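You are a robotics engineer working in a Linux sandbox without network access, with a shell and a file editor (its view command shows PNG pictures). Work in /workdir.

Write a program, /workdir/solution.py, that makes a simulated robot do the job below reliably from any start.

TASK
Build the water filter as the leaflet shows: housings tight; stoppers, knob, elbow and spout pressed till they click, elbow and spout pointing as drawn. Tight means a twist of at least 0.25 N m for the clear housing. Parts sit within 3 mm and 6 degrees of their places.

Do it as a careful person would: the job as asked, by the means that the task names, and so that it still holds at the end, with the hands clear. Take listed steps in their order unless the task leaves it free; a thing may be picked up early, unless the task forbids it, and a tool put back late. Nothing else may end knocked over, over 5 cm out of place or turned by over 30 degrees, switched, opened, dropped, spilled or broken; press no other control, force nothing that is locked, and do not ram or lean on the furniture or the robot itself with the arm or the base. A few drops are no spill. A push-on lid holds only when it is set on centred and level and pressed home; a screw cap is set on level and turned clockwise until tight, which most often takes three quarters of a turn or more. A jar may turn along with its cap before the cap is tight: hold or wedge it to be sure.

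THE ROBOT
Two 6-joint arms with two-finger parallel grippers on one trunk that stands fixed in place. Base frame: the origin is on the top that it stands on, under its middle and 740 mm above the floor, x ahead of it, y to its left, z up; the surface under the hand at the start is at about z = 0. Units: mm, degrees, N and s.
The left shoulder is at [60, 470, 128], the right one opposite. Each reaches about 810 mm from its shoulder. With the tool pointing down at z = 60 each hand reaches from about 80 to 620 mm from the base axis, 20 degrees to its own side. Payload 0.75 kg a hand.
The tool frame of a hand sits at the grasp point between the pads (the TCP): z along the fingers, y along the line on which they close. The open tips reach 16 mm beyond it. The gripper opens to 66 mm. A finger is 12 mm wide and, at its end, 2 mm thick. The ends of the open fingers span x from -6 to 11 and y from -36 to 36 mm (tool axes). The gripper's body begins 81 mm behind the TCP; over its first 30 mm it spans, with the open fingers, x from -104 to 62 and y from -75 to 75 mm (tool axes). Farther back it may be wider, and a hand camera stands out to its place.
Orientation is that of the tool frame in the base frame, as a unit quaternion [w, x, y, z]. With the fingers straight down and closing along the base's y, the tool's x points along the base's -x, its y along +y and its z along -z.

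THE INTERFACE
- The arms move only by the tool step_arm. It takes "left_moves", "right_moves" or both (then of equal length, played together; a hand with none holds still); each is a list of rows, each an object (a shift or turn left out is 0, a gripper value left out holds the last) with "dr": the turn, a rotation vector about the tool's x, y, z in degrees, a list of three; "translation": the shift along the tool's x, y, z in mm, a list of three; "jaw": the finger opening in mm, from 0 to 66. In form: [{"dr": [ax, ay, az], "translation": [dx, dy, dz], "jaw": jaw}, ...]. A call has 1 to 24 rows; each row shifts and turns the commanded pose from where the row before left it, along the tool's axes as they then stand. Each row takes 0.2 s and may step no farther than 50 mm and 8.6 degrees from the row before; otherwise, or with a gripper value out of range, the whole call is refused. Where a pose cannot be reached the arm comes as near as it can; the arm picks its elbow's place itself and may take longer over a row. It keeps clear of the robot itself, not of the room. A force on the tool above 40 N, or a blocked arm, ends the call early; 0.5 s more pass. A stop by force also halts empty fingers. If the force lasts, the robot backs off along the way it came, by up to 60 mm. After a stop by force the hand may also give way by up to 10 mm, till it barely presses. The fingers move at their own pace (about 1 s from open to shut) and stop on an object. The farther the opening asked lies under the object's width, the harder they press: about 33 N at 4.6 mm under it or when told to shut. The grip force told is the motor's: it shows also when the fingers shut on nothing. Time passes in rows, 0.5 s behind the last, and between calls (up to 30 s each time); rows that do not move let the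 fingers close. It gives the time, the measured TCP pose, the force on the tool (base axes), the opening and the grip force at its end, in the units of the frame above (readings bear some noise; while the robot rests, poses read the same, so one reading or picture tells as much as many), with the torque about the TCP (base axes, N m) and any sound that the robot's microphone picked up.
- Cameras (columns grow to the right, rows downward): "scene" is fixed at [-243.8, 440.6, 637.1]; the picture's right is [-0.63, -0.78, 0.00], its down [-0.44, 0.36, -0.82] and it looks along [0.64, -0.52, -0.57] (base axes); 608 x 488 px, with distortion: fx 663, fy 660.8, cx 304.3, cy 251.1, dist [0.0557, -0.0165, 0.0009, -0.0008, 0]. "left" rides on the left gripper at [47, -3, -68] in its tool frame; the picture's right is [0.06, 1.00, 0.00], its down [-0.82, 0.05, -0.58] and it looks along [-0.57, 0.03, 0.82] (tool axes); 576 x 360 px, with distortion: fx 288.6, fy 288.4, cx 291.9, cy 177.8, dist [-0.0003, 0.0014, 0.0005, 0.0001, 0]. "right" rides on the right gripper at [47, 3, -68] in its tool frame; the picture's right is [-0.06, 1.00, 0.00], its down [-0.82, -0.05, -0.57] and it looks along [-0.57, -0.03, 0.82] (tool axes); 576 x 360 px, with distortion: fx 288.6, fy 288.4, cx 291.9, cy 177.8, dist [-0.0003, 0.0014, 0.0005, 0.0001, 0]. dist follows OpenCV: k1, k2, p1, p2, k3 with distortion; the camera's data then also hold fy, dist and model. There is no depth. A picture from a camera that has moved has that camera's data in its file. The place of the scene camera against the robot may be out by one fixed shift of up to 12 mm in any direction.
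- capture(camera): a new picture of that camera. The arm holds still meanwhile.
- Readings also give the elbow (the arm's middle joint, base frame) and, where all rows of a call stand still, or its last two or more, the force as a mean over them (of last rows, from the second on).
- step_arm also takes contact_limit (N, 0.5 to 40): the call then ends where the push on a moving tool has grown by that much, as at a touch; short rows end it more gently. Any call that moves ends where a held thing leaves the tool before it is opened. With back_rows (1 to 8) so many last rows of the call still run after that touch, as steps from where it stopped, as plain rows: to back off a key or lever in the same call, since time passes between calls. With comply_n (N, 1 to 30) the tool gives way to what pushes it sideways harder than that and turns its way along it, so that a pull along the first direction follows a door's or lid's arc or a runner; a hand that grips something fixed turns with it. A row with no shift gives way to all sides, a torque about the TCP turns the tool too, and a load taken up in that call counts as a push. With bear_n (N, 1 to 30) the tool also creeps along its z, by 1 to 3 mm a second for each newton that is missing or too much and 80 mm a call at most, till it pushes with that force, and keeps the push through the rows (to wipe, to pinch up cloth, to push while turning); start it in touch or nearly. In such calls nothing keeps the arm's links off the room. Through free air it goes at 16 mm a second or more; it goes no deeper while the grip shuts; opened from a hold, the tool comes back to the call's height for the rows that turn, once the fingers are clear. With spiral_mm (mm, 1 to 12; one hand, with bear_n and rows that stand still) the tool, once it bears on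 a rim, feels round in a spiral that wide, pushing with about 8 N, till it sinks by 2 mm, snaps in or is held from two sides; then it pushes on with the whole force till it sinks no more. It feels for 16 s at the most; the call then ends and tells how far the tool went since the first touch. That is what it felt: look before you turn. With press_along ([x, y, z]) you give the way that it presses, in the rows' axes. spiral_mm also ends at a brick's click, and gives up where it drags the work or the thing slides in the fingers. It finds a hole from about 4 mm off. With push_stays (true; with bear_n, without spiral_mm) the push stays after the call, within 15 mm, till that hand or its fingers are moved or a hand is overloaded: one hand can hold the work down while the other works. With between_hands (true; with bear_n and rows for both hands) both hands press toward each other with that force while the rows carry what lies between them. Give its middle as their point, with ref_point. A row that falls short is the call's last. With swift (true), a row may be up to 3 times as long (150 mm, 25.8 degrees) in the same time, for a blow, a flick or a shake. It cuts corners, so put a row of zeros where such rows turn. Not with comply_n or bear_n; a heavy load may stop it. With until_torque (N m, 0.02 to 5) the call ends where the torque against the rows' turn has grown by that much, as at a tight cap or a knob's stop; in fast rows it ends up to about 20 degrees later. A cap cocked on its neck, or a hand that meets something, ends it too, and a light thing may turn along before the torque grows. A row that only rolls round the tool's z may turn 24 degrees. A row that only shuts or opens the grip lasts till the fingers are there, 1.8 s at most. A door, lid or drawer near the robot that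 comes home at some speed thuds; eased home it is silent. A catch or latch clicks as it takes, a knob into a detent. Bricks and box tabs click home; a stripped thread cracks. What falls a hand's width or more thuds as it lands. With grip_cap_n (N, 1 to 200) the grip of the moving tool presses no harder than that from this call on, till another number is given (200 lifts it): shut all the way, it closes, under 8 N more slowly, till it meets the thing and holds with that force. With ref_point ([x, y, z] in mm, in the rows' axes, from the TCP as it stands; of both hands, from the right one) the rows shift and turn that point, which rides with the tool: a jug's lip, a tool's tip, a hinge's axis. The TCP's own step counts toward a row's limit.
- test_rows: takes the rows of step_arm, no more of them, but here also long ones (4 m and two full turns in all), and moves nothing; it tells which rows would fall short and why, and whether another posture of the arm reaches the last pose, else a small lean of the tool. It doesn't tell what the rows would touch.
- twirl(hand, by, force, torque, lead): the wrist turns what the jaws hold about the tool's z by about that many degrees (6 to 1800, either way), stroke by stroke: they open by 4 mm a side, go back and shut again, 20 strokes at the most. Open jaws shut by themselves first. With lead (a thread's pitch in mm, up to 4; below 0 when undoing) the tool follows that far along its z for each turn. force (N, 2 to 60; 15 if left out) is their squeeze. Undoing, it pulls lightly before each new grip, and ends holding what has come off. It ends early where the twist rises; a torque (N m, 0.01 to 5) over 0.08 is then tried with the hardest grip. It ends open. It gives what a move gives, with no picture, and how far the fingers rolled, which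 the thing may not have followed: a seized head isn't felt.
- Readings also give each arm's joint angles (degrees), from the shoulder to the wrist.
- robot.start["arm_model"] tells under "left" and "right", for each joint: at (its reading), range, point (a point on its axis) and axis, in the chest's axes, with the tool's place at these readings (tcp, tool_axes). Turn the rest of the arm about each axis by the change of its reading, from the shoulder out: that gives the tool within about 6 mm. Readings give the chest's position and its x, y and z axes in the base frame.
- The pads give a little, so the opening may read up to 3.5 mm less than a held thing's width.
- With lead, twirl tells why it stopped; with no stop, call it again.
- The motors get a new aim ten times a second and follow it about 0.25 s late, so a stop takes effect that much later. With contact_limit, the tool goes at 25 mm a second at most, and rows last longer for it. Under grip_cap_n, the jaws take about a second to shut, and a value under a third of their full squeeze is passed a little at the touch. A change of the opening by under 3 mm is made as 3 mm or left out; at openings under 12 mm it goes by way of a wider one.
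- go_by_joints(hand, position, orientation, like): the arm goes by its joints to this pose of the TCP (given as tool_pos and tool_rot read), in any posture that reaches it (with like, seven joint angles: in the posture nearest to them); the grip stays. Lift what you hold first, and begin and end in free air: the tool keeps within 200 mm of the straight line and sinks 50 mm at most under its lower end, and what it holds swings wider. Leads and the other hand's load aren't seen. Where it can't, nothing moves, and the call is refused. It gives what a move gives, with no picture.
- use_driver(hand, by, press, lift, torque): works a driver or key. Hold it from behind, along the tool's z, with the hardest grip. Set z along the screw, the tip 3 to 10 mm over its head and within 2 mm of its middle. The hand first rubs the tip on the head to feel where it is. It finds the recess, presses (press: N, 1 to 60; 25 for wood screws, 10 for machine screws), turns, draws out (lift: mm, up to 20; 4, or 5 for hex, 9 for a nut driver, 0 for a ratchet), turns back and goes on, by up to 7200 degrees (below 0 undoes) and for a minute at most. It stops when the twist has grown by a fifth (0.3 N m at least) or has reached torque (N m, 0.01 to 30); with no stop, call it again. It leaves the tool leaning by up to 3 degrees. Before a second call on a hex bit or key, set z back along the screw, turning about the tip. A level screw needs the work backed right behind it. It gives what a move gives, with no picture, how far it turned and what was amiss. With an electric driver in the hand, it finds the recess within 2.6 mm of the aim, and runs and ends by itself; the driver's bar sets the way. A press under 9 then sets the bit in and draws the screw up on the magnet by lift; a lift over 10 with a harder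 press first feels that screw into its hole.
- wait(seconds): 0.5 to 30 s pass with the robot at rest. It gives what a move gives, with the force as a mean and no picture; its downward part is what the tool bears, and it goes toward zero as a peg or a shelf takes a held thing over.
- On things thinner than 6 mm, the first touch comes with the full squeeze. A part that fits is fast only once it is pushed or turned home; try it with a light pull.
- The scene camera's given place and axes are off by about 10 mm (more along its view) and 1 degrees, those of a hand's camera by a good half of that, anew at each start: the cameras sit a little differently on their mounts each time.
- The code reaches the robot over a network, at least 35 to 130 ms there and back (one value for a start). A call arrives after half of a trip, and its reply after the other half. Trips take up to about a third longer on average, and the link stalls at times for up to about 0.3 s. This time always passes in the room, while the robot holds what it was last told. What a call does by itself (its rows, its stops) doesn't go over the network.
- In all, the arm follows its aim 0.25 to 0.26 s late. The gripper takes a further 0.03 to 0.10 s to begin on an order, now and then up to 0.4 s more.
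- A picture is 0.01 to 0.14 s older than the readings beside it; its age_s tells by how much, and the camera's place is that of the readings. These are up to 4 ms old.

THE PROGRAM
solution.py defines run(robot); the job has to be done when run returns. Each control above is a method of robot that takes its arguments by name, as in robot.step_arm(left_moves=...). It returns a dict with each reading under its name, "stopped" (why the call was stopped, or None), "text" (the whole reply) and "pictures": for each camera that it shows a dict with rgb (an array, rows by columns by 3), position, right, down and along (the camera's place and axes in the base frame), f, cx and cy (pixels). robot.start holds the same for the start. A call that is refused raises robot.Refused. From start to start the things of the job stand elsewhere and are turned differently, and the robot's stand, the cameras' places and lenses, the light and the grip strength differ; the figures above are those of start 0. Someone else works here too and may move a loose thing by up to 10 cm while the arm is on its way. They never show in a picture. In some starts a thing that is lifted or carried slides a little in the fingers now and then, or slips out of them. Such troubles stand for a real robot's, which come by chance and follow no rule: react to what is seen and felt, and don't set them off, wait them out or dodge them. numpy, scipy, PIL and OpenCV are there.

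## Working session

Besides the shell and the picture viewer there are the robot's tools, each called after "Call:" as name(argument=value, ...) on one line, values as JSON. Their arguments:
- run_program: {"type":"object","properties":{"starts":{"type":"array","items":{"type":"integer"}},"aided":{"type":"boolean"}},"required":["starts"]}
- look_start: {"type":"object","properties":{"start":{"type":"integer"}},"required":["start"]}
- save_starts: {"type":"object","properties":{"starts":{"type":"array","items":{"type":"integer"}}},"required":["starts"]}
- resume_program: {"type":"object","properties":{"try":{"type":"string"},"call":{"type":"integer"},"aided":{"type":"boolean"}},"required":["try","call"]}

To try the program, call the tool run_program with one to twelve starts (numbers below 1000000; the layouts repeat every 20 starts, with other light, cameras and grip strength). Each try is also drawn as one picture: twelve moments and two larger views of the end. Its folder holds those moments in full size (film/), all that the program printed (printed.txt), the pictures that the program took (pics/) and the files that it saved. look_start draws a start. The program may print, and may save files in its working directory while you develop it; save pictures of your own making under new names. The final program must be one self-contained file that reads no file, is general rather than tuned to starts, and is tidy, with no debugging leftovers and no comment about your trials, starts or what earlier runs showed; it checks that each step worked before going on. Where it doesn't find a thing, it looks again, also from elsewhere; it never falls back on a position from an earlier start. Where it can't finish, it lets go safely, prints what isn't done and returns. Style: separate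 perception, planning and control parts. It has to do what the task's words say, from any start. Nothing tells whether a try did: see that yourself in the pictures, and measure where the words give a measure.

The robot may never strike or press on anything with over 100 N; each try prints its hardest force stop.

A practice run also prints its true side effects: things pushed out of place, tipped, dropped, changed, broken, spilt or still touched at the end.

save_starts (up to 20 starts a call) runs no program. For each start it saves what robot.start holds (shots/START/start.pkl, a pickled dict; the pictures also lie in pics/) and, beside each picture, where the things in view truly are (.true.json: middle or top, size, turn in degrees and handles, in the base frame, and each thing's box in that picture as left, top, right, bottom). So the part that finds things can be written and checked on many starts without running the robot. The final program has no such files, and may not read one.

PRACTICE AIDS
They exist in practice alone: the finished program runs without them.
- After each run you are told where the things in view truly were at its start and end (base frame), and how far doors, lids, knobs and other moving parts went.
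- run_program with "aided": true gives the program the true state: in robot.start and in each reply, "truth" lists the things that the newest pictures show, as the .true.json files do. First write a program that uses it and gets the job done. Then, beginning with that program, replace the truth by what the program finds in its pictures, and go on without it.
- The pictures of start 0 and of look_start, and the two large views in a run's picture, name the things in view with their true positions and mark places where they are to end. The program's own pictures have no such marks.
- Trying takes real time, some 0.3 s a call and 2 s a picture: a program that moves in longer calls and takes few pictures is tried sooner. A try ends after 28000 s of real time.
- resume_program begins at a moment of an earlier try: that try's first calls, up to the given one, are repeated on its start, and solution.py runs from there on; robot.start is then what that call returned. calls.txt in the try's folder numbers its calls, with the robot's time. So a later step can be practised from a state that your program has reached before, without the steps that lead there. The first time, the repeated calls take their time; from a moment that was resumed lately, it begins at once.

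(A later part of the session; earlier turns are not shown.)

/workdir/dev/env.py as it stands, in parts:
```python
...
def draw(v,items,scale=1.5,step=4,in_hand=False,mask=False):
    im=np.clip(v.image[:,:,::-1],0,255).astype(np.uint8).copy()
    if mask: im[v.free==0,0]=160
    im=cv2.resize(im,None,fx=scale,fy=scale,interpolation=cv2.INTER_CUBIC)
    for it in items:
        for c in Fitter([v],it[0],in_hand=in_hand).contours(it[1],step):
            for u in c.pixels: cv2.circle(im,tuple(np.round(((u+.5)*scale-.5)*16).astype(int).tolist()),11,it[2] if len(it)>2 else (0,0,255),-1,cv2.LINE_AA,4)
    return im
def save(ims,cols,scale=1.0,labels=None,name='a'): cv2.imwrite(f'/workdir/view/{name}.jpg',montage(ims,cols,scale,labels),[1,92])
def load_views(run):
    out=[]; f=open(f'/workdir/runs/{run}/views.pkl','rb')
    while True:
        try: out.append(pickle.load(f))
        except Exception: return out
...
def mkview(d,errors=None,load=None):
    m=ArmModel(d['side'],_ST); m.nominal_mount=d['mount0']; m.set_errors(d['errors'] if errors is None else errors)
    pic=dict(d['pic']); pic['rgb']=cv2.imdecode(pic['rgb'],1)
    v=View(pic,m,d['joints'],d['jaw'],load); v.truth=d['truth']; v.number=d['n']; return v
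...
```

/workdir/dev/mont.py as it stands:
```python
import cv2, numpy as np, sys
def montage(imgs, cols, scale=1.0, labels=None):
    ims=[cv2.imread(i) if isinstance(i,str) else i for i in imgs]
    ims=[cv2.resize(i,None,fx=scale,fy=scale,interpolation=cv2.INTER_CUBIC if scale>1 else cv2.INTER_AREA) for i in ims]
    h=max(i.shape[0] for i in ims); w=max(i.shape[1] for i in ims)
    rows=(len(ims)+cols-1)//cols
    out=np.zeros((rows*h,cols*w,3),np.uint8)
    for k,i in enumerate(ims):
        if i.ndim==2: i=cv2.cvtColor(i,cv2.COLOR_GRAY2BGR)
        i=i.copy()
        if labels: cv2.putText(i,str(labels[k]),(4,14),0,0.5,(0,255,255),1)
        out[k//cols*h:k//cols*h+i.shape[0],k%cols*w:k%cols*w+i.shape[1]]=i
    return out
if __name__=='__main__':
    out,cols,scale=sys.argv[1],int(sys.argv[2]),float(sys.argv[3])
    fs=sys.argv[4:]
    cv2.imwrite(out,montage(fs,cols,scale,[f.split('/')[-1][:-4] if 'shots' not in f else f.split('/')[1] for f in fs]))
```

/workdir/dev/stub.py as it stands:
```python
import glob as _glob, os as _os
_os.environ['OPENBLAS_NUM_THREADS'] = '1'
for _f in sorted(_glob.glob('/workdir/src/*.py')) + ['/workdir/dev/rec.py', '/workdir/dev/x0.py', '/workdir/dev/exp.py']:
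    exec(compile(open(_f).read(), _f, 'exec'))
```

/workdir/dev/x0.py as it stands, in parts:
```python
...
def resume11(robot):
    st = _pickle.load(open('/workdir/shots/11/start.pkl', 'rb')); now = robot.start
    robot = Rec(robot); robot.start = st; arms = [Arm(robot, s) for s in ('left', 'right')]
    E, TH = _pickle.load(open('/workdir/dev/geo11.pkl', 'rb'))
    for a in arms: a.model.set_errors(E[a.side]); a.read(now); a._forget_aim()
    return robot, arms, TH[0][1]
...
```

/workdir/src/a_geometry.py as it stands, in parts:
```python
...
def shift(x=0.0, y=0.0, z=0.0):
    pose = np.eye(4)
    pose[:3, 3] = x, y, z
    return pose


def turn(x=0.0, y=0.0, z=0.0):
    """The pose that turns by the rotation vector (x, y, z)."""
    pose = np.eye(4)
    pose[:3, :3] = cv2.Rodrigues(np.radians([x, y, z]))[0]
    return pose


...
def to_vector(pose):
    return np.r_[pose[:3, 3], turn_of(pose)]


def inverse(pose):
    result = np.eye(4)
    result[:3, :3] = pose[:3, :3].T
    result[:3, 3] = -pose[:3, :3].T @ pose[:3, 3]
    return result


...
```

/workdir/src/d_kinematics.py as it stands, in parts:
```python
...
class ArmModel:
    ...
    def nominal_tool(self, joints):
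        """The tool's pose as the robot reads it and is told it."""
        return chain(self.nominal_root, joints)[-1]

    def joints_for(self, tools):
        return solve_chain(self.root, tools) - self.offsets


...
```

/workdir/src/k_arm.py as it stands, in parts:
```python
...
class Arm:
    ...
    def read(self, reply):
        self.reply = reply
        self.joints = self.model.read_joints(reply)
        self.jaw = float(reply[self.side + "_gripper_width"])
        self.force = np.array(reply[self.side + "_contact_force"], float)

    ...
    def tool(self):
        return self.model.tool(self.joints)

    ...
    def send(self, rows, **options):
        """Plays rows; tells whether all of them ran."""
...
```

```bash
cd /workdir; cat > dev/short.py <<'E'
import sys,re
for l in sys.stdin:
    if 'nodq' in sys.argv: l=re.sub(r' dq \[[^\]]*\]','',l)
    if 'nom' in sys.argv: l=re.sub(r'\] \[[^\]]*\] jaw','] jaw',l)
    l=re.sub(r'-?\d+\.\d\d+',lambda m:('%.1f'%float(m.group())).replace('-0.0','0').replace('.0',''),l) if 'fine' not in sys.argv else l
    print(re.sub(r' +',' ',l).replace('[ ','[').replace(' ]',']').rstrip()[:260])
E
python3 dev/short.py nodq nom < runs/010_start11/log.txt | grep -v -E "lifted|down (14|11) "
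```

```text
[7] at ring miss [0.2 0.2 -0.1 0 -0.1 0.1] f [1.1 -0.9 4.1] jaw 66.0 0.1
[8] shut miss [1.3 -0.1 1.5 0.1 -0.1 0.5] f [-1.1 2.8 1.8] jaw 51.7 3.5
[10] inhand 0 0.8 513 [-0.3 0.1 0.1 -0.3 -0.3 -0.] pred [266.4 206.3 52.4]
[10] seal ring [266.0, 206.0, 55.0] yaw -90.0 tilt 0
[19] over miss [-0.1 0.7 22.5 0.2 0 -0.1] f [-2.2 11. -1.4] jaw 51.7 4.3
[20] down 19 miss [1.3 -0.4 22.3 -0.1 -0.3 0] f [0.1 0.4 3.9] jaw 51.7 4.6
[22] down 9 miss [0.1 -0.3 9.6 0.1 -0.1 0.1] f [1.2 -3.1 3.] jaw 51.7 4.0
[23] down 4 miss [-0.4 -0.9 5.7 -0.1 -0.1 0] f [-1.6 2.3 3.1] jaw 51.7 4.3
[24] down 1 miss [-0.1 -0.9 3.3 -0.2 0.1 -0.] f [0.1 -0.9 4.7] jaw 51.7 3.8
[25] inhand 1 0.5 487 [0 -0.1 -0.6 -3.3 -8.2 0] pred [191.4 -3.5 35.4]
[28] PLACED seal ring [192.0, -4.0, 35.0] yaw -126.0 tilt 0 seat [192 -2.8 32.1]
[41] at ring miss [-0.5 0.3 -1.1 0.1 -0.3 0.1] f [4.9 -5.9 -2.7] jaw 63.8 0.0
[42] shut miss [-0.2 0.3 -1.1 0.2 -0.3 0.2] f [2.9 -3.9 -0.3] jaw 51.5 7.9
[44] inhand 3 0.8 493 [0.4 -0.2 -0.1 -0.2 0 0.] pred [264.1 290.1 49.9]
[44] seal ring [264.0, 289.0, 53.0] yaw -89.0 tilt 0
[53] over miss [1.5 0.1 23.6 -0.1 -0.2 0.3] f [4.9 -10.5 -2.6] jaw 51.5 8.0
[54] down 19 miss [0.8 0.1 20.3 0 -0.5 0.1] f [1.2 -1.9 3.2] jaw 51.5 8.3
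[56] down 9 miss [0.6 0 10.8 0. -0.3 -0.2] f [0.9 -2.2 3.] jaw 51.5 8.6
[57] down 4 miss [0.8 -0.4 5.1 0 -0.2 -0.2] f [-0.2 -1.7 4.7] jaw 51.5 8.2
[58] down 1 miss [0.5 -0.1 1.2 0.1 -0.1 0] f [0.4 0.1 2.6] jaw 51.5 8.4
[59] inhand 4 0.5 479 [0.7 -0.3 0 -2.7 -7 0] pred [278.2 37.5 33.3]
[62] PLACED seal ring [279.0, 37.0, 35.0] yaw -126.0 tilt 0 seat [277.8 37.9 32.1]
[74] at ring miss [-1.2 -0.3 -2 0. -0.6 0.3] f [3.4 -2.3 -3.] jaw 64.5 0.0
[75] shut miss [-0.7 -0.2 -2.4 0.1 -0.5 0.2] f [-1.8 2.8 0.1] jaw 51.0 15.2
[77] inhand 6 0.8 484 [0.1 -0.1 -0.2 -0.2 0.2 0.] pred [264.5 375.4 48.4]
[77] seal ring [264.0, 374.0, 51.0] yaw -90.0 tilt 0
[86] over miss [0.3 -0.4 25.2 -0.2 -0.1 0] f [5.8 -8.1 -3.3] jaw 51.0 14.7
[87] down 19 miss [2.4 0 21.4 -0.2 -1 0.1] f [2.4 -3.3 2.8] jaw 51.0 14.8
[89] down 9 miss [1.7 -0.8 13.1 -0.3 -0.6 -0.2] f [0. -0.3 4.9] jaw 51.0 14.7
[90] down 4 miss [1.2 -0.6 8.4 -0.2 -0.6 -0.2] f [1.8 -3.3 9.1] jaw 51.0 15.1
[91] down 1 miss [1.1 -0.6 8 -0.2 -0.5 0] f [-2.2 2.6 11.] jaw 51.0 14.6
[92] inhand 7 0.4 506 [1.1 0.1 2.8 0.5 1.4 0] pred [364.2 77.5 40.1]
[95] PLACED seal ring [363.0, 79.0, 35.0] yaw -127.0 tilt 0 seat [363.6 78.7 32.1]
[112] at sediment miss [-0.9 0.6 -1.6 0.2 0 0.1] f [3.4 -3. 2.] jaw 56.1 0.1
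[113] shut miss [1.2 1.6 1.1 -0.1 0.4 0.] f [-2.9 2.2 1.3] jaw 33.0 12.5
[115] inhand 9 0.6 508 [-2.2 0.9 -6 0.1 0.2 0] pred [443.8 205.1 44.3]
[115] sediment cartridge [442.0, 205.0, 79.0] yaw -93.0 tilt 1
[122] over miss [0 -0.1 23.5 -0.2 0 0.2] f [3.1 -17.6 1.6] jaw 32.8 15.6
[123] down 19 miss [0.8 -0.3 22.8 -0.2 -0.2 0.1] f [-0.1 0.1 2.6] jaw 32.8 15.7
[125] down 9 miss [0.2 -0.1 12.5 -0.2 -0.1 -0.3] f [0.7 -1.3 3.9] jaw 32.8 16.0
[126] down 4 miss [2.1 -1.4 11.6 -0.6 -0.5 0.3] f [2. -7.8 14.7] jaw 32.8 15.7
[127] down 0 miss [2.9 -2 8.3 -0.9 -1 0.5] f [1.4 -8.9 14.7] jaw 32.8 15.9
[128] down -3 miss [3.1 -1.7 7.5 -1 -1.1 0.4] f [1.5 -6.6 19.4] jaw 32.3 14.4
[129] push 5 miss [0.3 -0.3 6.8 -0.2 -0.4 0.2] f [0.2 0.1 8.7] jaw 32.3 15.1
[130] push 10 miss [-0.2 0.2 6.4 0.1 -0.4 0.3] f [3.5 -11.3 19.3] jaw 32.6 14.5
[131] eased miss [-0.3 0.1 6.6 0.1 -0.9 0.6] f [3.1 -8.9 6.4] jaw 32.3 14.5
[132] inhand 10 0.7 513 [0 -0.9 -4.3 -1.2 -1.4 0] pred [191.8 -2.6 54.7]
[135] PLACED sediment cartridge [192.0, -3.0, 94.0] yaw -134.0 tilt 0 seat [192 -2.8 48.1]
[148] at carbon miss [0.1 0.4 1. -0.1 0.1 -0.3] f [6.3 -2. -1.9] jaw 56.3 0.0
[149] shut miss [0.1 0.4 1. -0.1 0.1 -0.3] f [4.1 -0.9 0.2] jaw 33.2 13.0
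[151] inhand 12 0.7 544 [-0.3 0 -1.3 0.3 0.4 -0.] pred [441.4 374.2 42.6]
[151] carbon cartridge [441.0, 373.0, 88.0] yaw -90.0 tilt 1
[155] over miss [0.3 -0.1 23.9 0.2 0.1 0.2] f [6.1 -15.1 2.3] jaw 33.2 11.9
[156] down 19 miss [-0.8 0.6 17.2 0.2 0.1 0.2] f [6.4 -15.2 1.] jaw 33.2 13.3
[158] down 9 miss [-1.2 0.2 10.1 -0.1 0 -0.3] f [0.6 -2.1 3.9] jaw 33.2 12.4
[159] down 4 miss [-0.4 0 7.6 -0.2 -0.2 -0.2] f [-0.8 -1.2 3.3] jaw 33.2 12.2
[160] down 0 miss [0.2 -0.1 2.6 -0.1 -0.2 0.1] f [0. -0.3 3.9] jaw 33.2 12.2
[161] down -3 miss [1.2 -0.4 2.1 -0.3 -0.7 0.3] f [2. -7. 12.7] jaw 33.4 13.5
[162] push 5 miss [-2.7 1.2 0.7 0.3 0.5 -0.1] f [-2. 6.6 8.4] jaw 33.2 12.0
[163] push 10 miss [-3.5 1.5 -3.2 0.5 0.8 0.1] f [1.6 -5.4 12.7] jaw 33.2 12.8
[164] eased miss [-5.9 2.4 -3.3 0.7 1.3 -0.2] f [-3. 8.5 -0.3] jaw 33.0 15.6
[165] inhand 13 0.7 582 [4.2 -2.7 4.9 -1.8 -2.8 0] pred [275.6 42.4 44.8]
[168] PLACED carbon cartridge [278.0, 38.0, 94.0] yaw -128.0 tilt 0 seat [279 37 48.1]
[180] at ceramic miss [0.5 0.2 1.1 0.1 0.2 0.1] f [3.2 -2. 4.5] jaw 56.1 0.1
[181] shut miss [0.5 0.2 1.2 0.2 0.2 0] f [1.2 -0.2 3.2] jaw 33.4 12.8
[183] inhand 15 0.8 557 [0.4 -0.4 -0.5 -0.5 -0.5 0] pred [441.6 291.1 40.6]
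[183] ceramic cartridge [441.0, 290.0, 86.0] yaw -90.0 tilt 0
[192] over miss [0.4 -0.2 24.5 -0.1 -0.1 -0.1] f [2.3 -3.1 3.3] jaw 33.4 13.0
[193] down 19 miss [1.5 -0.5 21.6 -0.1 -0.3 -0.1] f [1.7 -1.5 3.] jaw 33.4 12.7
[195] down 9 miss [3.8 -2 15.4 -0.5 -1.3 -0.3] f [1. -1.9 9.3] jaw 33.2 11.9
[196] down 4 miss [4.5 -2.1 14.6 -0.4 -1.4 0.2] f [3. -3.5 15.] jaw 33.2 16.6
[197] down 0 miss [5.1 -3 11.3 -0.6 -1.8 0.1] f [5.1 -8. 19.7] jaw 32.8 14.8
[198] down -3 miss [3.7 -2.7 7.1 -0.5 -1.5 0] f [3.6 -3.6 18.1] jaw 32.6 14.2
[199] push 5 miss [-1.5 -0.5 6.3 -0.1 0 -0.2] f [-4.3 5.6 9.8] jaw 32.6 14.6
[200] push 10 miss [-0.9 -0.6 5.7 0 0.2 -0.1] f [0.5 0.2 17.4] jaw 32.6 13.9
[201] eased miss [-0.5 -0.9 5.6 -0.1 0.1 -0.2] f [-0.6 -0.3 5.] jaw 32.6 14.6
[202] inhand 16 0.5 577 [3.9 -1.9 4.7 -1.3 -2.1 0] pred [365.1 76.5 53.7]
[205] PLACED ceramic cartridge [402.0, 30.0, 68.0] yaw -138.0 tilt 87 seat [366.1 76.9 48.1]
[219] at stopper miss [0.1 0.2 0.8 -0.2 0.1 0.1] f [0.8 0.8 4.5] jaw 43.6 0.1
[220] shut miss [0.2 0.4 0.9 -0.3 0.1 0.1] f [-0.9 1.1 0.4] jaw 22.4 32.6
[222] inhand 18 1 60 [-0.2 0 -1.4 0.7 1.5 0] pred [363.6 374.3 46]
[222] green stopper [363.0, 373.0, 55.0] yaw -90.0 tilt 1
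[226] over miss [0.1 -0.1 13.5 0.1 -0.1 -0.1] f [3.8 -17.7 2.6] jaw 22.4 32.7
[228] down 8 miss [-0.2 1.6 7.6 0 0 -0.1] f [1.2 -6.2 2.5] jaw 22.4 32.9
[229] down 5 miss [-0.3 1.7 6 0.1 0 0.1] f [0.6 -1.3 2.3] jaw 22.4 32.7
[230] down 2 miss [0 0.8 3.8 -0.2 -0.1 0.1] f [1.2 -6.3 4.9] jaw 22.4 33.2
[231] push 4 miss [-0.9 0.5 3.3 -0.2 0 0.1] f [1.5 -5.7 12.5] jaw 22.4 33.4
[232] << step_arm {} stopped: None | heard: snap
[232] push 8 miss [-0.9 0.4 2.5 -0.1 0 0.1] f [1.1 -2.9 14.9] jaw 22.4 33.3
[233] push 12 miss [-0.7 0.3 2.5 -0.1 -0.1 0.1] f [0.2 -3.3 19.2] jaw 22.4 32.9
[234] push 16 miss [-0.9 0.4 2.5 -0.1 -0. 0.1] f [1.6 -6. 22.5] jaw 22.4 32.8
[235] push 20 miss [-1. 0.5 2.5 0 0 0.1] f [0. 0.8 21.9] jaw 22.4 33.1
[236] push 25 miss [-1.1 0.6 2.4 0. 0 0.1] f [-1.3 3.8 25.3] jaw 22.4 33.3
[237] eased miss [-1.4 0.5 2.5 0.1 0 0] f [2.6 -11.3 8.3] jaw 22.4 32.9
[238] inhand 19 0.9 61 [-0.1 0 -1.2 0.3 0.7 0.] pred [191.2 -1.6 132.5]
[241] PLACED green stopper [192.0, -3.0, 140.0] yaw -116.0 tilt 0 seat [192. -2.9 130.1]
[246] at stopper miss [0.3 -0.2 1.1 0 -0.2 0.2] f [0.8 -0.6 4.7] jaw 44.4 0.0
[247] shut miss [0.5 -0.2 2.3 0 -0.1 0.3] f [2.6 -1.1 4.3] jaw 22.4 32.6
[249] inhand 21 1 62 [0.5 -0.3 -0.8 0.2 0.5 -0.] pred [332.9 327 45.5]
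[249] green stopper [333.0, 326.0, 55.0] yaw 65.0 tilt 1
[257] over miss [-0.2 0.5 13.6 0 -0.2 0.1] f [7.5 -15.8 2.2] jaw 22.4 32.7
[259] down 8 miss [-0.3 -1.3 10.4 -0.1 -0.3 0] f [1.4 -4.5 3.] jaw 22.4 33.1
[260] down 5 miss [-0.6 -0.8 5.4 0 -0.3 0] f [1.6 -5.2 3.] jaw 22.4 32.9
[261] down 2 miss [-0.1 0.9 3.4 0 -0.1 -0.1] f [-2.6 4.5 -0.6] jaw 22.4 33.1
[262] push 4 miss [-1 0.9 3 -0.1 0.2 -0.1] f [-1.5 6.9 6.7] jaw 22.4 33.2
[263] push 8 miss [-0.9 0.9 3.1 -0.1 0.1 0] f [2.2 -4.3 15.7] jaw 22.4 32.7
[264] push 12 miss [-0.9 0.9 3.1 -0.2 0.2 0] f [-1.8 5. 15.] jaw 22.4 33.2
[265] push 16 miss [-0.8 0.8 3.1 -0.3 0 0] f [0.2 1.3 18.1] jaw 22.4 32.9
[266] push 20 miss [-0.8 0.8 3.1 -0.3 0 0] f [1.2 -1.1 26.5] jaw 22.4 32.9
[267] push 25 miss [-0.9 1 3.1 -0.2 0.1 0] f [-1.4 5.9 23.4] jaw 22.4 32.9
[268] eased miss [-1.2 0.9 3.4 -0.3 -0.1 0.1] f [2.4 -6.2 4.8] jaw 22.4 33.0
[269] inhand 22 1 62 [0.1 -0.1 -0.2 0.3 0.8 -0.] pred [278.2 38.7 133.4]
[272] PLACED green stopper [279.0, 37.0, 141.0] yaw 14.0 tilt 0 seat [278.6 37.3 130.1]
[278] at stopper miss [-0.3 0.4 0.8 0 0.1 0] f [1.8 -1. 3.8] jaw 44.4 0.1
[279] shut miss [0.2 -0.3 1.4 0 0 -0.2] f [2.7 -2.1 6.6] jaw 22.4 32.9
[281] inhand 24 1 63 [-0.3 0.1 -0.5 0.5 1 -0.] pred [329.6 231.6 42.4]
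[281] green stopper [329.0, 231.0, 51.0] yaw -13.0 tilt 0
[290] over miss [1 -1.1 17 -0.2 -0.4 -0.1] f [-8. 12.7 -5.] jaw 22.4 33.2
[292] down 8 miss [1.1 -1.2 7.9 -0.1 -0.2 0] f [1.9 -2.7 4.3] jaw 22.4 32.6
[293] down 5 miss [1.4 -0.9 5.8 0 -0.3 -0.1] f [7.6 -11.1 2.4] jaw 22.4 33.0
[294] down 2 miss [-0.1 -0.4 0 0.2 0.1 -0.1] f [8.3 -11.7 0.9] jaw 22.4 33.0
[295] push 4 miss [-2.1 0.4 -10.8 0.5 1.5 -0.1] f [-4.8 6.3 -0.7] jaw 22.4 33.0
[296] push 8 miss [-3.6 1.7 -24.6 0.5 2 -0.1] f [2.2 -2.4 3.6] jaw 22.4 32.4
[297] push 12 miss [-5.3 1.8 -42.5 0.7 2.9 -0.1] f [-1.4 1.7 1.6] jaw 22.4 32.8
[298] push 16 miss [-6.8 2.5 -63.1 0.7 2.9 0.1] f [0.5 -1.2 3.6] jaw 22.4 33.2
[299] push 20 miss [-4.3 1.9 -65.6 0.2 1.2 0.2] f [0.8 -0.6 30.2] jaw 22.4 33.3
[300] push 25 miss [-4.5 1.7 -66.5 0.1 1.1 0.2] f [-2.5 2.1 31.3] jaw 22.4 33.4
[301] eased miss [-4.3 1.5 -66.3 0 1.1 0.1] f [0.2 0. 4.5] jaw 22.4 33.2
[302] inhand 25 0.9 64 [-1 0.5 2.4 -0.1 -0.3 0.] pred [362.6 81.2 63.8]
[303] << step_arm {} stopped: None | heard: thud
[305] PLACED green stopper [333.0, 144.0, 9.0] yaw -54.0 tilt 44 seat [365.3 77.5 130.1]
```

```bash
cd /workdir && cat > dev/show.py <<'E'
exec(open('/workdir/dev/env.py').read())
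D=load_views(sys.argv[1]); ns=[int(a) for a in sys.argv[4:]] or range(len(D)); ims=[]
for n in ns:
    d=D[n]; v=mkview(d); ims.append(draw(v,[(SOLIDS[d['load'][0]],v.tool@d['load'][1])] if d['load'] else [],float(sys.argv[3]),5,True))
save(ims,int(sys.argv[2]),1,[f"{n} {D[n]['tag']}" for n in ns])
E
python3 dev/show.py 010_start11 3 0.9 0 1 2 6 7 8 9 10 11 15 16 17 18 19 20
```

```text
(no output)
```

View /workdir/view/a.jpg

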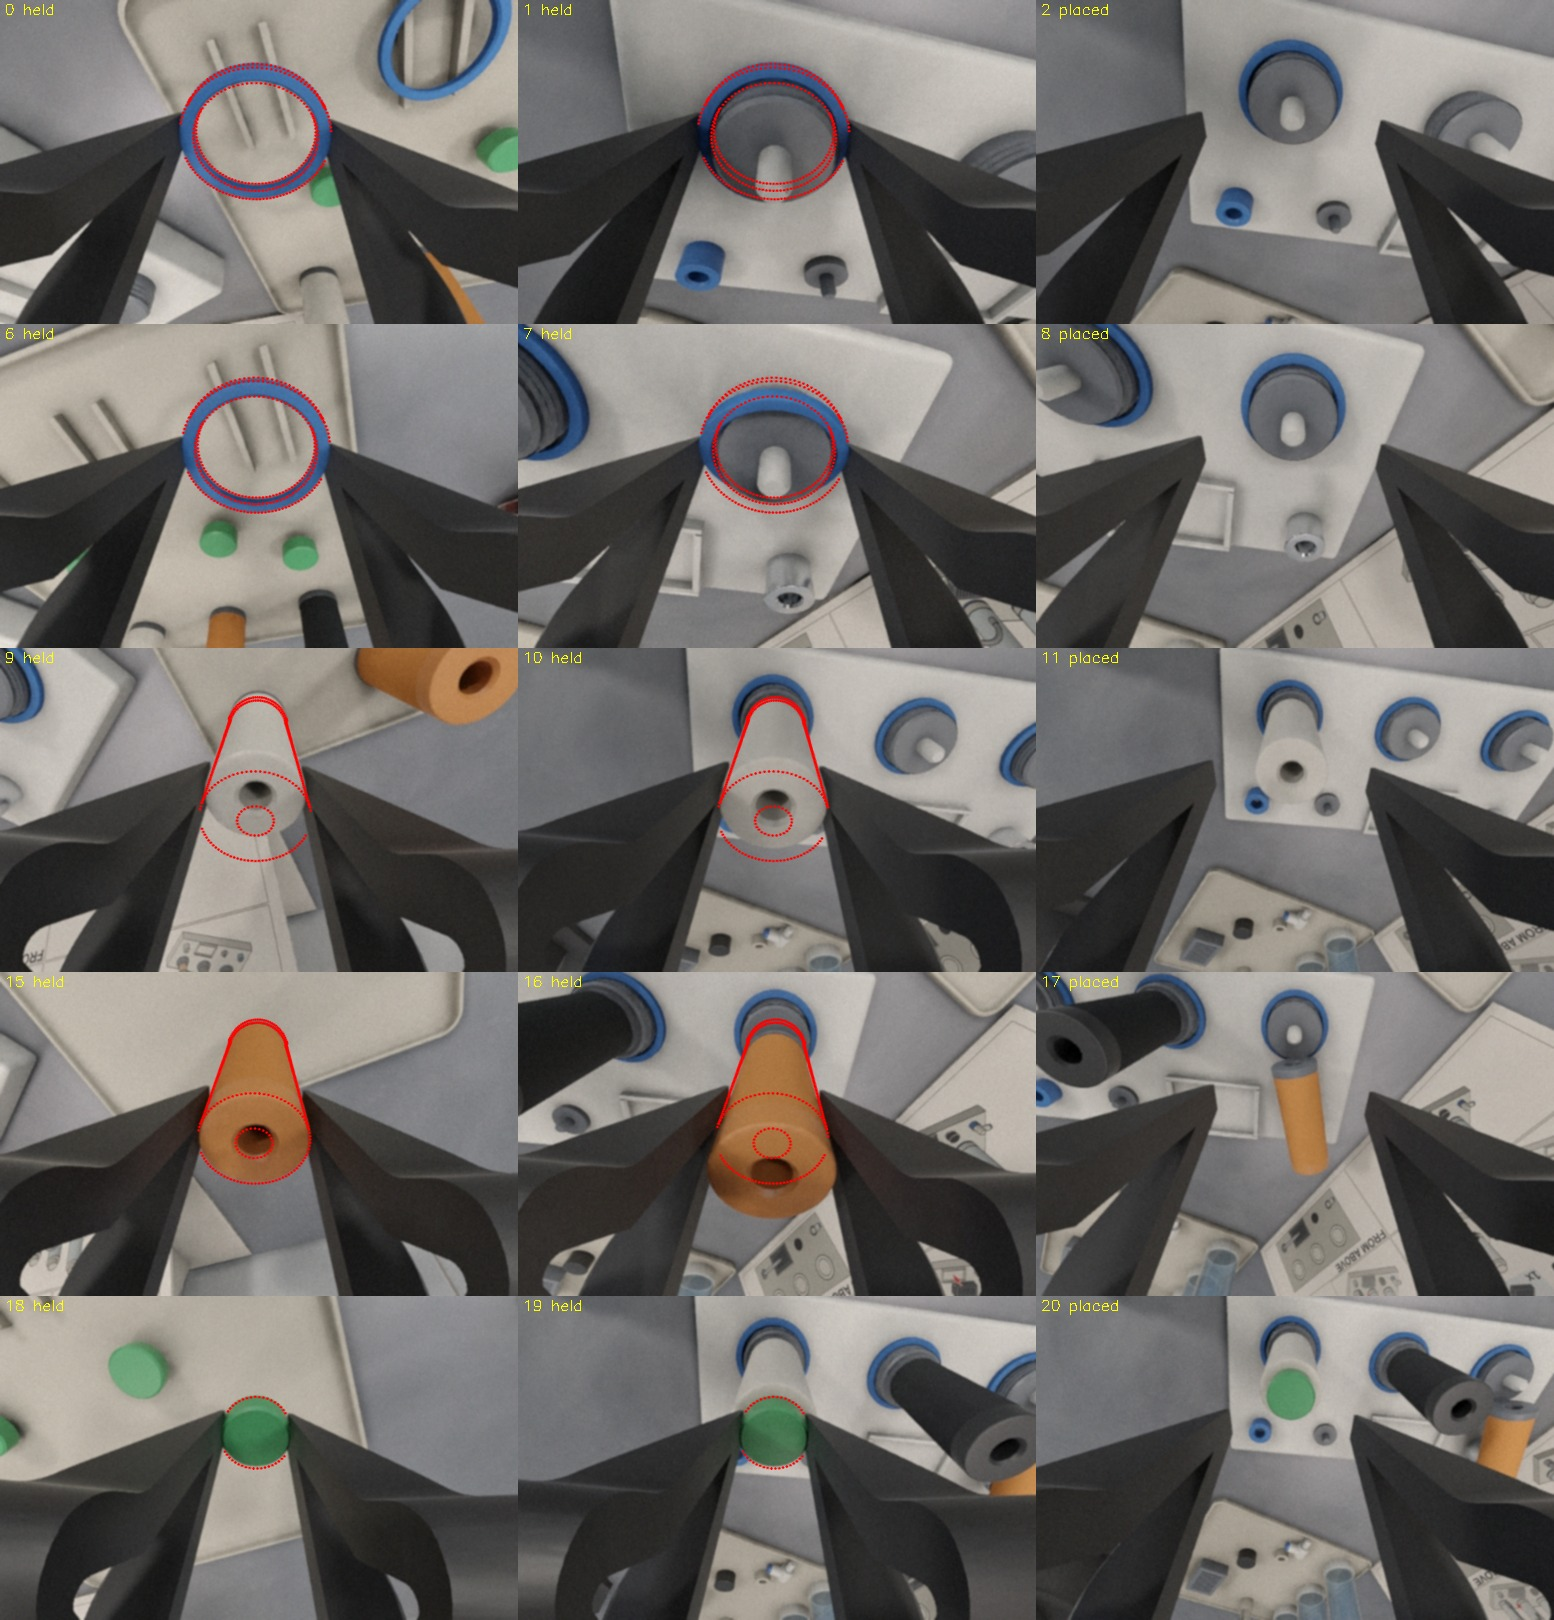

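```bash
cd /workdir
cat > /tmp/a.py <<'E'
exec(open('/workdir/dev/env.py').read())
f=open('/workdir/runs/010_start11/state.pkl','rb'); S=[]
while True:
    try: S.append(pickle.load(f))
    except: break
n=0
for a,b in zip(S,S[1:]):
    if b[0].startswith(('down','over')) and abs(b[4][2])<6 and n<44: n+=1; print(f'{b[0]:8s}','move',np.clip(b[3]-a[3],-9,9),'lead',b[2]-b[3])
E
python3 /tmp/a.py
```

```text
over     move [-9.    9.   -9.   -0.48  9.    9.  ] lead [ 0.31  0.24 -1.33 -0.57  0.31  0.5 ]
down 19  move [ 0.02  0.06 -0.07 -0.01 -0.4   0.  ] lead [ 0.3   0.46 -0.43 -0.61 -0.23  0.5 ]
down 14  move [-0.09  0.14  1.26  0.02 -1.4  -0.21] lead [ 0.39  0.67 -1.11 -0.68  0.32  0.71]
down 9   move [ 0.01  0.63 -0.06 -0.03 -0.3  -0.01] lead [ 0.41  0.45 -0.72 -0.7  -0.03  0.78]
down 4   move [-0.02  0.22  0.4  -0.18 -0.69  0.12] lead [ 0.45  0.57 -0.67 -0.56 -0.13  0.73]
down 1   move [ 0.11  0.26  0.01 -0.2  -0.2   0.19] lead [ 0.38  0.55 -0.4  -0.36 -0.43  0.57]
over     move [-9.    9.   -9.   -0.78  9.    9.  ] lead [ 0.22 -0.97 -0.97 -0.13 -0.01  0.68]
down 19  move [-0.14 -0.08  0.79  0.27 -0.91  0.03] lead [ 0.34  0.48 -0.85 -0.39  0.19  0.71]
down 14  move [ 0.03  0.3   0.21 -0.09 -0.48  0.29] lead [ 0.33  0.58 -0.66 -0.57 -0.    0.47]
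down 9   move [-0.01  0.39  0.51  0.02 -0.78  0.02] lead [ 0.35  0.6  -0.71 -0.63  0.02  0.42]
down 4   move [ 0.    0.51  0.28 -0.05 -0.73 -0.02] lead [ 0.37  0.49 -0.57 -0.63  0.01  0.4 ]
down 1   move [ 0.01  0.27  0.31  0.02 -0.46 -0.2 ] lead [ 0.37  0.45 -0.59 -0.68  0.02  0.56]
over     move [-9.    9.   -9.   -0.83  9.    9.  ] lead [ 0.08 -0.92 -0.87 -0.03 -0.43  0.14]
down 19  move [ 0.   -0.03  0.81  0.31 -1.57 -0.2 ] lead [ 0.07  0.52 -1.17 -0.09  0.36  0.3 ]
down 14  move [ 0.01  0.13  0.17 -0.09 -0.15 -0.11] lead [ 0.07  0.81 -0.93 -0.24 -0.03  0.44]
down 9   move [-0.01  0.49  0.41 -0.14 -0.78  0.39] lead [ 0.08  0.81 -0.87 -0.12  0.04  0.31]
over     move [-9.    7.13 -9.   -0.68  9.   -4.07] lead [ 0.39 -1.08 -0.88 -0.32  0.15  0.54]
down 19  move [-0.02  0.01  0.12  0.12 -0.29  0.02] lead [ 0.4   0.09 -0.22 -0.4  -0.39  0.54]
down 14  move [-0.02 -0.03  1.47 -0.03 -1.44 -0.  ] lead [ 0.41  0.24 -0.7  -0.37  0.03  0.57]
down 9   move [ 0.01  0.1   0.39  0.01 -0.41  0.36] lead [ 0.4   0.3  -0.31 -0.37 -0.41  0.23]
over     move [-9.   9.  -9.  -0.2  9.  -9. ] lead [ 0.34 -2.08  1.14 -0.12 -1.36  0.13]
down 19  move [ 0.01 -0.18  1.58  0.01 -1.35  0.01] lead [ 0.36 -1.92  0.55 -0.18 -1.02  0.2 ]
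down 14  move [ 0.14 -0.13  0.78 -0.33 -0.89  0.1 ] lead [ 0.24 -1.73  0.5   0.11 -1.01  0.17]
down 9   move [-0.06 -0.08  0.93  0.11 -0.89  0.42] lead [ 0.29 -0.4   0.3   0.25 -0.99 -0.2 ]
down 4   move [ 0.03 -0.02  0.5  -0.01 -0.72 -0.01] lead [ 0.27 -0.16  0.47  0.29 -1.13 -0.48]
down 0   move [-0.03  0.31  0.46  0.12 -0.7  -0.42] lead [ 0.3  -0.23  0.58  0.19 -1.16 -0.14]
over     move [-9.    9.   -9.   -0.45  9.    9.  ] lead [-0.15  0.03 -0.4   0.14 -0.14  0.02]
down 19  move [ 0.01  0.    0.54 -0.01 -0.77 -0.02] lead [-0.15  0.06 -0.03  0.14 -0.28  0.  ]
over     move [-9.    9.   -9.   -0.48  9.   -9.  ] lead [ 0.24 -1.43  0.04 -0.19 -0.19  0.16]
down 11  move [ 0.02 -0.29  1.09  0.01 -0.82  0.01] lead [ 0.26 -1.16 -0.47 -0.25  0.07  0.13]
down 8   move [ 0.18 -0.06  0.61 -0.14 -0.53  0.17] lead [ 0.1   0.06 -0.66 -0.17  0.13 -0.06]
down 5   move [-0.01 -0.01  0.32  0.02 -0.28 -0.25] lead [ 0.08  0.16 -0.58 -0.2  -0.08 -0.08]
down 2   move [ 0.    0.02  0.38 -0.13 -0.61 -0.03] lead [ 0.05  0.24 -0.5  -0.1  -0.04 -0.05]
over     move [-9.    9.   -9.   -0.51  9.    1.93] lead [-0.2  -1.23 -0.32  0.17 -0.12  0.19]
down 11  move [-0.18 -0.03  0.38  0.02 -0.34  0.06] lead [-0.01 -0.04 -0.25  0.12 -0.25  0.17]
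down 8   move [ 0.    0.    0.28 -0.03 -0.52 -0.08] lead [ 0.21  0.04 -0.05  0.11 -0.27  0.27]
down 5   move [ 0.02 -0.02  0.99  0.04 -0.9  -0.01] lead [ 0.26  0.16 -0.48  0.04  0.08  0.32]
down 2   move [ 0.25  0.05  0.3  -0.09 -0.2   0.28] lead [ 0.07  0.22 -0.36  0.09 -0.16  0.1 ]
over     move [-9.   9.  -9.  -0.2  9.   9. ] lead [-0.2  -0.01 -0.4   0.25 -0.23 -0.14]
down 11  move [-0.04  0.18  0.26  0.08 -0.45 -0.1 ] lead [-0.15 -0.19  0.48  0.21 -0.59 -0.06]
down 8   move [-0.    0.02  1.16  0.03 -0.94 -0.03] lead [-0.12 -0.25  0.16  0.19 -0.31 -0.02]
down 5   move [ 0.01  0.01  0.39  0.1  -0.44  0.04] lead [-0.09 -1.41  0.42  0.09 -0.41 -0.04]
down 2   move [-0.   -0.02  1.14  0.02 -0.74 -0.  ] lead [-0.06 -1.44 -0.03  0.04 -0.26 -0.04]
```

```bash
cd /workdir && cp dev/exp.py dev/exp010.py && cat > dev/exp.py <<'E'
def run(robot):
    robot, (L, R), B = resume11(robot); t0 = _time.time()
    rng = np.random.default_rng(0); T = shift(280, 40, 130) @ turn(z=-60) @ DOWN; goj(L, T); m = L.model
    def play(aims):
        P = m.nominal_tool(np.array([L.aim] + list(aims))); L.aim = aims[-1]
        L.send([{"translation": v[:3].tolist(), "dr": v[3:].tolist()} for v in (to_vector(inverse(a) @ b) for a, b in zip(P, P[1:]))])
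        return np.r_[L.aim - L.joints, to_vector(inverse(m.tool(L.aim)) @ L.tool)[:3]]
    A0 = np.array([.5, 1.3, .8, .5, .5, .5])
    for name, N, hp, a, b in (('none', 2, 1, 0, 0), ('d16', 16, 1, 1, 0), ('d8', 8, 1, 1, .2), ('d22x2', 22, 2, 1, 0), ('d16big', 16, 1, 2, 0), ('d12x2', 12, 2, 1, 0.2)):
        out = []
        for k in range(8):
            g = m.joints_for(shift(*rng.uniform(-8, 8, 3)) @ T)
            out.append(play([g] + [g + A0 * (a + (b - a) * (i // hp * hp) / N) * (-1) ** (i // hp) for i in range(N)] + [g]))
        log(name, 'mean', np.mean(out, 0), 'sd', np.std(out, 0), round(_time.time() - t0), L.reply['time'])
    for n, dz in ((1, 3), (6, 3), (20, 3), (4, 1), (10, 10)):
        play([m.joints_for(shift(z=z) @ T) for z in (0, 15, 30, 45, 60, 50, 40)]); z = 40; out = []
        for k in range(8):
            out.append(play([m.joints_for(shift(z=z - dz * (i + 1) / n) @ T) for i in range(n)])); z -= dz
        log('ramp', n, dz, 'mean', np.mean(out, 0), 'sd', np.std(out, 0), round(_time.time() - t0), L.reply['time']); log('   q3', np.array(out)[:, 2], 'q2', np.array(out)[:, 1], 'q5', np.array(out)[:, 4])
E
python3 dev/dry.py 11
```

```text
ok {'calls': 94, 'views': 0}
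```

Call:
resume_program(try="009_start11", call=29, aided=true)

```text
start 11: the program crashed; ended at 166 s after 34 calls; force stops 0; side effects: none; picture: runs/011_start11/film.png
truly, at the start (base frame, mm): filter base middle [293.0, 7.0, 33.0], turned 26.0 degrees; seal ring middle [266.0, 374.0, 14.0], turned -90.0 degrees; sediment cartridge middle [443.0, 206.0, 49.0], turned -90.0 degrees; seal ring middle [266.0, 290.0, 14.0], turned -90.0 degrees; carbon cartridge middle [443.0, 374.0, 49.0], turned -90.0 degrees; seal ring middle [266.0, 206.0, 14.0], turned -90.0 degrees; ceramic cartridge middle [443.0, 290.0, 49.0], turned -90.0 degrees; drip catcher middle [263.0, -390.0, 14.0], turned -90.0 degrees; green stopper middle [363.0, 374.0, 13.0], turned -90.0 degrees; clear housing middle [446.0, -266.0, 72.0], turned -90.0 degrees; green stopper middle [334.0, 327.0, 13.0], turned 64.0 degrees; clear housing middle [446.0, -350.0, 72.0], turned -90.0 degrees; green stopper middle [331.0, 231.0, 13.0], turned -13.0 degrees; clear housing middle [446.0, -434.0, 72.0], turned -90.0 degrees; inlet elbow middle [353.0, -245.0, 12.0], turned 6.0 degrees; valve knob middle [298.0, -312.0, 13.0], turned 121.0 degrees
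truly, at the end (base frame, mm): filter base middle [293.0, 7.0, 33.0], turned 26.0 degrees; seal ring middle [266.0, 374.0, 14.0], turned -90.0 degrees; sediment cartridge middle [443.0, 206.0, 49.0], turned -90.0 degrees; seal ring middle [266.0, 290.0, 14.0], turned -90.0 degrees; carbon cartridge middle [443.0, 374.0, 49.0], turned -90.0 degrees; seal ring middle [266.0, 206.0, 14.0], turned -90.0 degrees; ceramic cartridge middle [443.0, 290.0, 49.0], turned -90.0 degrees; drip catcher middle [263.0, -390.0, 14.0], turned -90.0 degrees; green stopper middle [363.0, 374.0, 13.0], turned -90.0 degrees; clear housing middle [446.0, -266.0, 72.0], turned -90.0 degrees; green stopper middle [334.0, 327.0, 13.0], turned 64.0 degrees; clear housing middle [446.0, -350.0, 72.0], turned -90.0 degrees; green stopper middle [331.0, 231.0, 13.0], turned -13.0 degrees; clear housing middle [446.0, -434.0, 72.0], turned -90.0 degrees; inlet elbow middle [353.0, -245.0, 12.0], turned 6.0 degrees; valve knob middle [298.0, -312.0, 13.0], turned 121.0 degrees
Traceback (most recent call last):
  File "/workdir/dev/exp.py", line 13, in run
    out.append(play([g] + [g + A0 * (a + (b - a) * (i // hp * hp) / N) * (-1) ** (i // hp) for i in range(N)] + [g]))
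               ~~~~^^^^^^^^^^^^^^^^^^^^^^^^^^^^^^^^^^^^^^^^^^^^^^^^^^^^^^^^^^^^^^^^^^^^^^^^^^^^^^^^^^^^^^^^^^^^^^^^^
  File "/workdir/dev/exp.py", line 6, in play
    L.send([{"translation": v[:3].tolist(), "dr": v[3:].tolist()} for v in (to_vector(inverse(a) @ b) for a, b in zip(P, P[1:]))])
    ~~~~~~^^^^^^^^^^^^^^^^^^^^^^^^^^^^^^^^^^^^^^^^^^^^^^^^^^^^^^^^^^^^^^^^^^^^^^^^^^^^^^^^^^^^^^^^^^^^^^^^^^^^^^^^^^^^^^^^^^^^^^^^
  File "/workdir/src/k_arm.py", line 41, in send
    self.read(self.robot.step_arm(**{self.side + "_moves": rows[first:first + 24]}, **options))
              ~~~~~~~~~~~~~~~~~~~^^^^^^^^^^^^^^^^^^^^^^^^^^^^^^^^^^^^^^^^^^^^^^^^^^^^^^^^^^^^^
  File "/workdir/dev/rec.py", line 13, in call
    r = getattr(s._r, name)(**kw); _N['calls'] += 1
Refused: row 3 steps farther than a row can; nothing moved
```

```bash
cd /workdir; python3 dev/short.py fine < runs/011_start11/log.txt
```

```text
[9] none mean [0.28 -0.14 -0.55 -0.24 -0.28 0.16 3.35 -1.26 3.87] sd [0.12 0.72 0.37 0.01 0.18 0.19 1.61 1.03 5.26] 8 67.7
[17] d16 mean [0.35 -0.27 -0.78 -0.29 -0.14 0.27 3.87 -1.71 6.3] sd [0.1 0.25 0.23 0.07 0.16 0.17 0.75 0.84 1.51] 25 101.4
[25] d8 mean [0.36 -0.26 -1.02 -0.28 0.14 0.32 3.97 -1.79 7.34] sd [0.07 0.27 0.37 0.06 0.25 0.11 0.88 0.61 1.35] 36 122.4
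[33] d22x2 mean [0.36 -0.13 -0.8 -0.38 -0.06 0.31 3.65 -1.45 5.18] sd [0.07 0.21 0.24 0.1 0.21 0.11 0.65 0.75 1.55] 60 165.6
```

```bash
cd /workdir && python3 - <<'E'
s=open('dev/exp.py').read()
s=s.replace("(('none', 2, 1, 0, 0), ('d16', 16, 1, 1, 0), ('d8', 8, 1, 1, .2), ('d22x2', 22, 2, 1, 0), ('d16big', 16, 1, 2, 0), ('d12x2', 12, 2, 1, 0.2))","()")
s=s.replace("((1, 3), (6, 3), (20, 3), (4, 1), (10, 10))","((1, 3), (12, 3), (2, 1), (1,10), (10, 10))")
s+='''    g = m.joints_for(T); play([g]); out = []
    for k in list(range(1, 31)) + list(range(29, -11, -1)): out.append(np.r_[k, L.aim * 0 + play([g + k * np.array([.05, .08, .08, .08, .08, .08])])[:6], L.joints - g])
    np.save('stair.npy', out)
'''
open('dev/exp.py','w').write(s)
E
python3 dev/dry.py 11
```

```text
ok {'calls': 117, 'views': 0}
```

Call:
resume_program(try="009_start11", call=29, aided=true)

```text
start 11: the program ran to its end; ended at 192 s after 117 calls; force stops 0; side effects: none; picture: runs/012_start11/film.png
truly, at the start (base frame, mm): filter base middle [293.0, 7.0, 33.0], turned 26.0 degrees; seal ring middle [266.0, 374.0, 14.0], turned -90.0 degrees; sediment cartridge middle [443.0, 206.0, 49.0], turned -90.0 degrees; seal ring middle [266.0, 290.0, 14.0], turned -90.0 degrees; carbon cartridge middle [443.0, 374.0, 49.0], turned -90.0 degrees; seal ring middle [266.0, 206.0, 14.0], turned -90.0 degrees; ceramic cartridge middle [443.0, 290.0, 49.0], turned -90.0 degrees; drip catcher middle [263.0, -390.0, 14.0], turned -90.0 degrees; green stopper middle [363.0, 374.0, 13.0], turned -90.0 degrees; clear housing middle [446.0, -266.0, 72.0], turned -90.0 degrees; green stopper middle [334.0, 327.0, 13.0], turned 64.0 degrees; clear housing middle [446.0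, -350.0, 72.0], turned -90.0 degrees; green stopper middle [331.0, 231.0, 13.0], turned -13.0 degrees; clear housing middle [446.0, -434.0, 72.0], turned -90.0 degrees; inlet elbow middle [353.0, -245.0, 12.0], turned 6.0 degrees; valve knob middle [298.0, -312.0, 13.0], turned 121.0 degrees
truly, at the end (base frame, mm): filter base middle [293.0, 7.0, 33.0], turned 26.0 degrees; seal ring middle [266.0, 374.0, 14.0], turned -90.0 degrees; sediment cartridge middle [443.0, 206.0, 49.0], turned -90.0 degrees; seal ring middle [266.0, 290.0, 14.0], turned -90.0 degrees; carbon cartridge middle [443.0, 374.0, 49.0], turned -90.0 degrees; seal ring middle [266.0, 206.0, 14.0], turned -90.0 degrees; ceramic cartridge middle [443.0, 290.0, 49.0], turned -90.0 degrees; drip catcher middle [263.0, -390.0, 14.0], turned -90.0 degrees; green stopper middle [363.0, 374.0, 13.0], turned -90.0 degrees; clear housing middle [446.0, -266.0, 72.0], turned -90.0 degrees; green stopper middle [334.0, 327.0, 13.0], turned 64.0 degrees; clear housing middle [446.0, -350.0, 72.0], turned -90.0 degrees; green stopper middle [331.0, 231.0, 13.0], turned -13.0 degrees; clear housing middle [446.0, -434.0, 72.0], turned -90.0 degrees; inlet elbow middle [353.0, -245.0, 12.0], turned 6.0 degrees; valve knob middle [298.0, -312.0, 13.0], turned 121.0 degrees
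```

```bash
cd /workdir; python3 dev/short.py fine < runs/012_start11/log.txt; python3 -c "
import numpy as np
a=np.load('runs/012_start11/stair.npy')
for j in range(6): print(j+1,' '.join(str(int(round(x*100))) for x in a[:,1+j]))"
```

```text
[10] ramp 1 3 mean [0.43 -0.95 -0.14 -0.36 -0.52 0.27 2.08 -2.31 8.71] sd [0.01 0.1 0.19 0.01 0.14 0.03 0.38 0.08 0.9] 7 65.0
[10] q3 [-0.07 -0.21 0.15 -0.04 0.05 -0.43 -0.4 -0.16] q2 [-1.09 -1.04 -1.03 -1.01 -0.95 -0.9 -0.84 -0.79] q5 [-0.52 -0.52 -0.74 -0.6 -0.66 -0.33 -0.34 -0.43]
[19] ramp 12 3 mean [0.3 -0.81 0.22 -0.34 -0.9 0.5 2.01 -1.24 5.62] sd [0.08 0.08 0.32 0.02 0.27 0.04 0.36 0.63 2.29] 24 91.5
[19] q3 [-0.17 -0.23 0.09 0.04 0.36 0.46 0.48 0.72] q2 [-0.9 -0.89 -0.86 -0.84 -0.81 -0.78 -0.71 -0.67] q5 [-0.53 -0.59 -0.78 -0.83 -0.89 -1.04 -1.2 -1.39]
[28] ramp 2 1 mean [0.12 -0.88 1.13 -0.26 -1.55 0.17 0.82 -0.08 1.56] sd [0.01 0.02 0.16 0.02 0.12 0.01 0.3 0.06 0.84] 31 101.5
[28] q3 [0.85 1.04 1.23 1.32 1.37 1.11 1.04 1.04] q2 [-0.9 -0.9 -0.9 -0.89 -0.89 -0.87 -0.86 -0.87] q5 [-1.35 -1.54 -1.73 -1.7 -1.61 -1.5 -1.51 -1.48]
[37] ramp 1 10 mean [0.14 -0.13 0.86 -0.29 -1.39 0.4 1.1 -0.04 -3.35] sd [0.01 0.52 0.19 0.03 0.11 0.13 0.51 0.19 4.05] 37 110.0
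[37] q3 [1.2 1.04 0.65 0.67 0.87 0.72 0.96 0.73] q2 [-0.84 -0.75 -0.56 -0.29 0.02 0.38 0.41 0.59] q5 [-1.45 -1.37 -1.19 -1.23 -1.51 -1.39 -1.48 -1.5]
[46] ramp 10 10 mean [0.18 -0.34 0.46 -0.34 -1.43 0.33 2.96 -0.11 0.46] sd [0.01 0.7 0.43 0.01 0.13 0.14 1.35 0.09 3.8] 51 133.1
[46] q3 [1.09 0.94 0.76 0.52 0.4 0.19 -0.23 0.01] q2 [-1.22 -1.06 -0.88 -0.65 -0.31 0.05 0.48 0.83] q5 [-1.56 -1.56 -1.55 -1.47 -1.46 -1.39 -1.25 -1.22]
1 22 29 34 37 42 41 44 43 48 47 47 50 52 46 32 37 36 39 33 33 39 43 38 25 32 36 26 28 33 29 24 19 14 18 23 18 24 18 13 7 15 11 8 26 21 17 22 20 14 10 19 18 17 15 18 16 28 33 28 22 24 21 28 30 34 28 24 27 37 32
2 -52 -38 -29 -22 -14 -4 5 13 20 29 39 44 53 62 70 78 85 70 76 88 85 84 90 99 109 87 91 99 100 98 82 70 51 45 35 29 20 13 5 -3 -12 -21 -30 -38 -45 -52 -64 -66 -75 -80 -78 -55 -56 -62 -72 -63 -66 -28 -36 -45 -36 -46 -52 -43 -54 -62 -65 -52 -45 -53
3 -66 -58 -52 -42 -35 -38 -30 -18 -12 -45 -44 -37 -30 -41 -34 -26 -29 -21 -14 -15 -37 -26 -21 -26 -54 -48 -38 -30 -21 -15 -19 -12 -1 -8 -15 -25 -19 -25 -34 -42 -40 -41 -21 -30 -36 -44 -48 -59 -58 -33 -42 -51 -59 -66 -57 -63 -60 -78 -78 -84 -79 -87 -95 -105 -85 -81 -79 -85 -96 -96
4 -27 -37 -29 -53 -45 -35 -30 -66 -61 -57 -47 -59 -51 -64 -55 -47 -46 -42 -35 -33 -53 -47 -41 -36 -35 -60 -51 -44 -52 -45 -52 -58 -65 -76 -83 -55 -59 -57 -58 -64 -64 -51 -59 -68 -66 -55 -60 -69 -78 -52 -63 -72 -79 -70 -74 -53 -61 -69 -75 -64 -72 -74 -67 -78 -88 -75 -54 -71 -77 -75
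5 -89 -88 -74 -74 -67 -98 -90 -89 -84 -66 -65 -78 -70 -65 -85 -77 -70 -109 -104 -95 -107 -108 -102 -93 -64 -88 -109 -101 -101 -87 -122 -144 -121 -128 -123 -125 -140 -116 -116 -121 -139 -129 -139 -79 -121 -123 -134 -89 -99 -116 -123 -84 -89 -98 -114 -111 -121 -59 -100 -103 -52 -97 -105 -67 -75 -92 -92 -67 -66 -76
6 51 61 69 46 54 53 55 60 63 75 70 78 78 77 65 73 69 68 65 72 83 90 26 44 83 59 39 46 55 44 35 26 22 21 23 25 20 37 29 24 26 14 6 33 23 14 28 29 20 15 25 26 25 17 11 46 57 61 52 43 55 46 48 52 53 43 34 46 49 41
```

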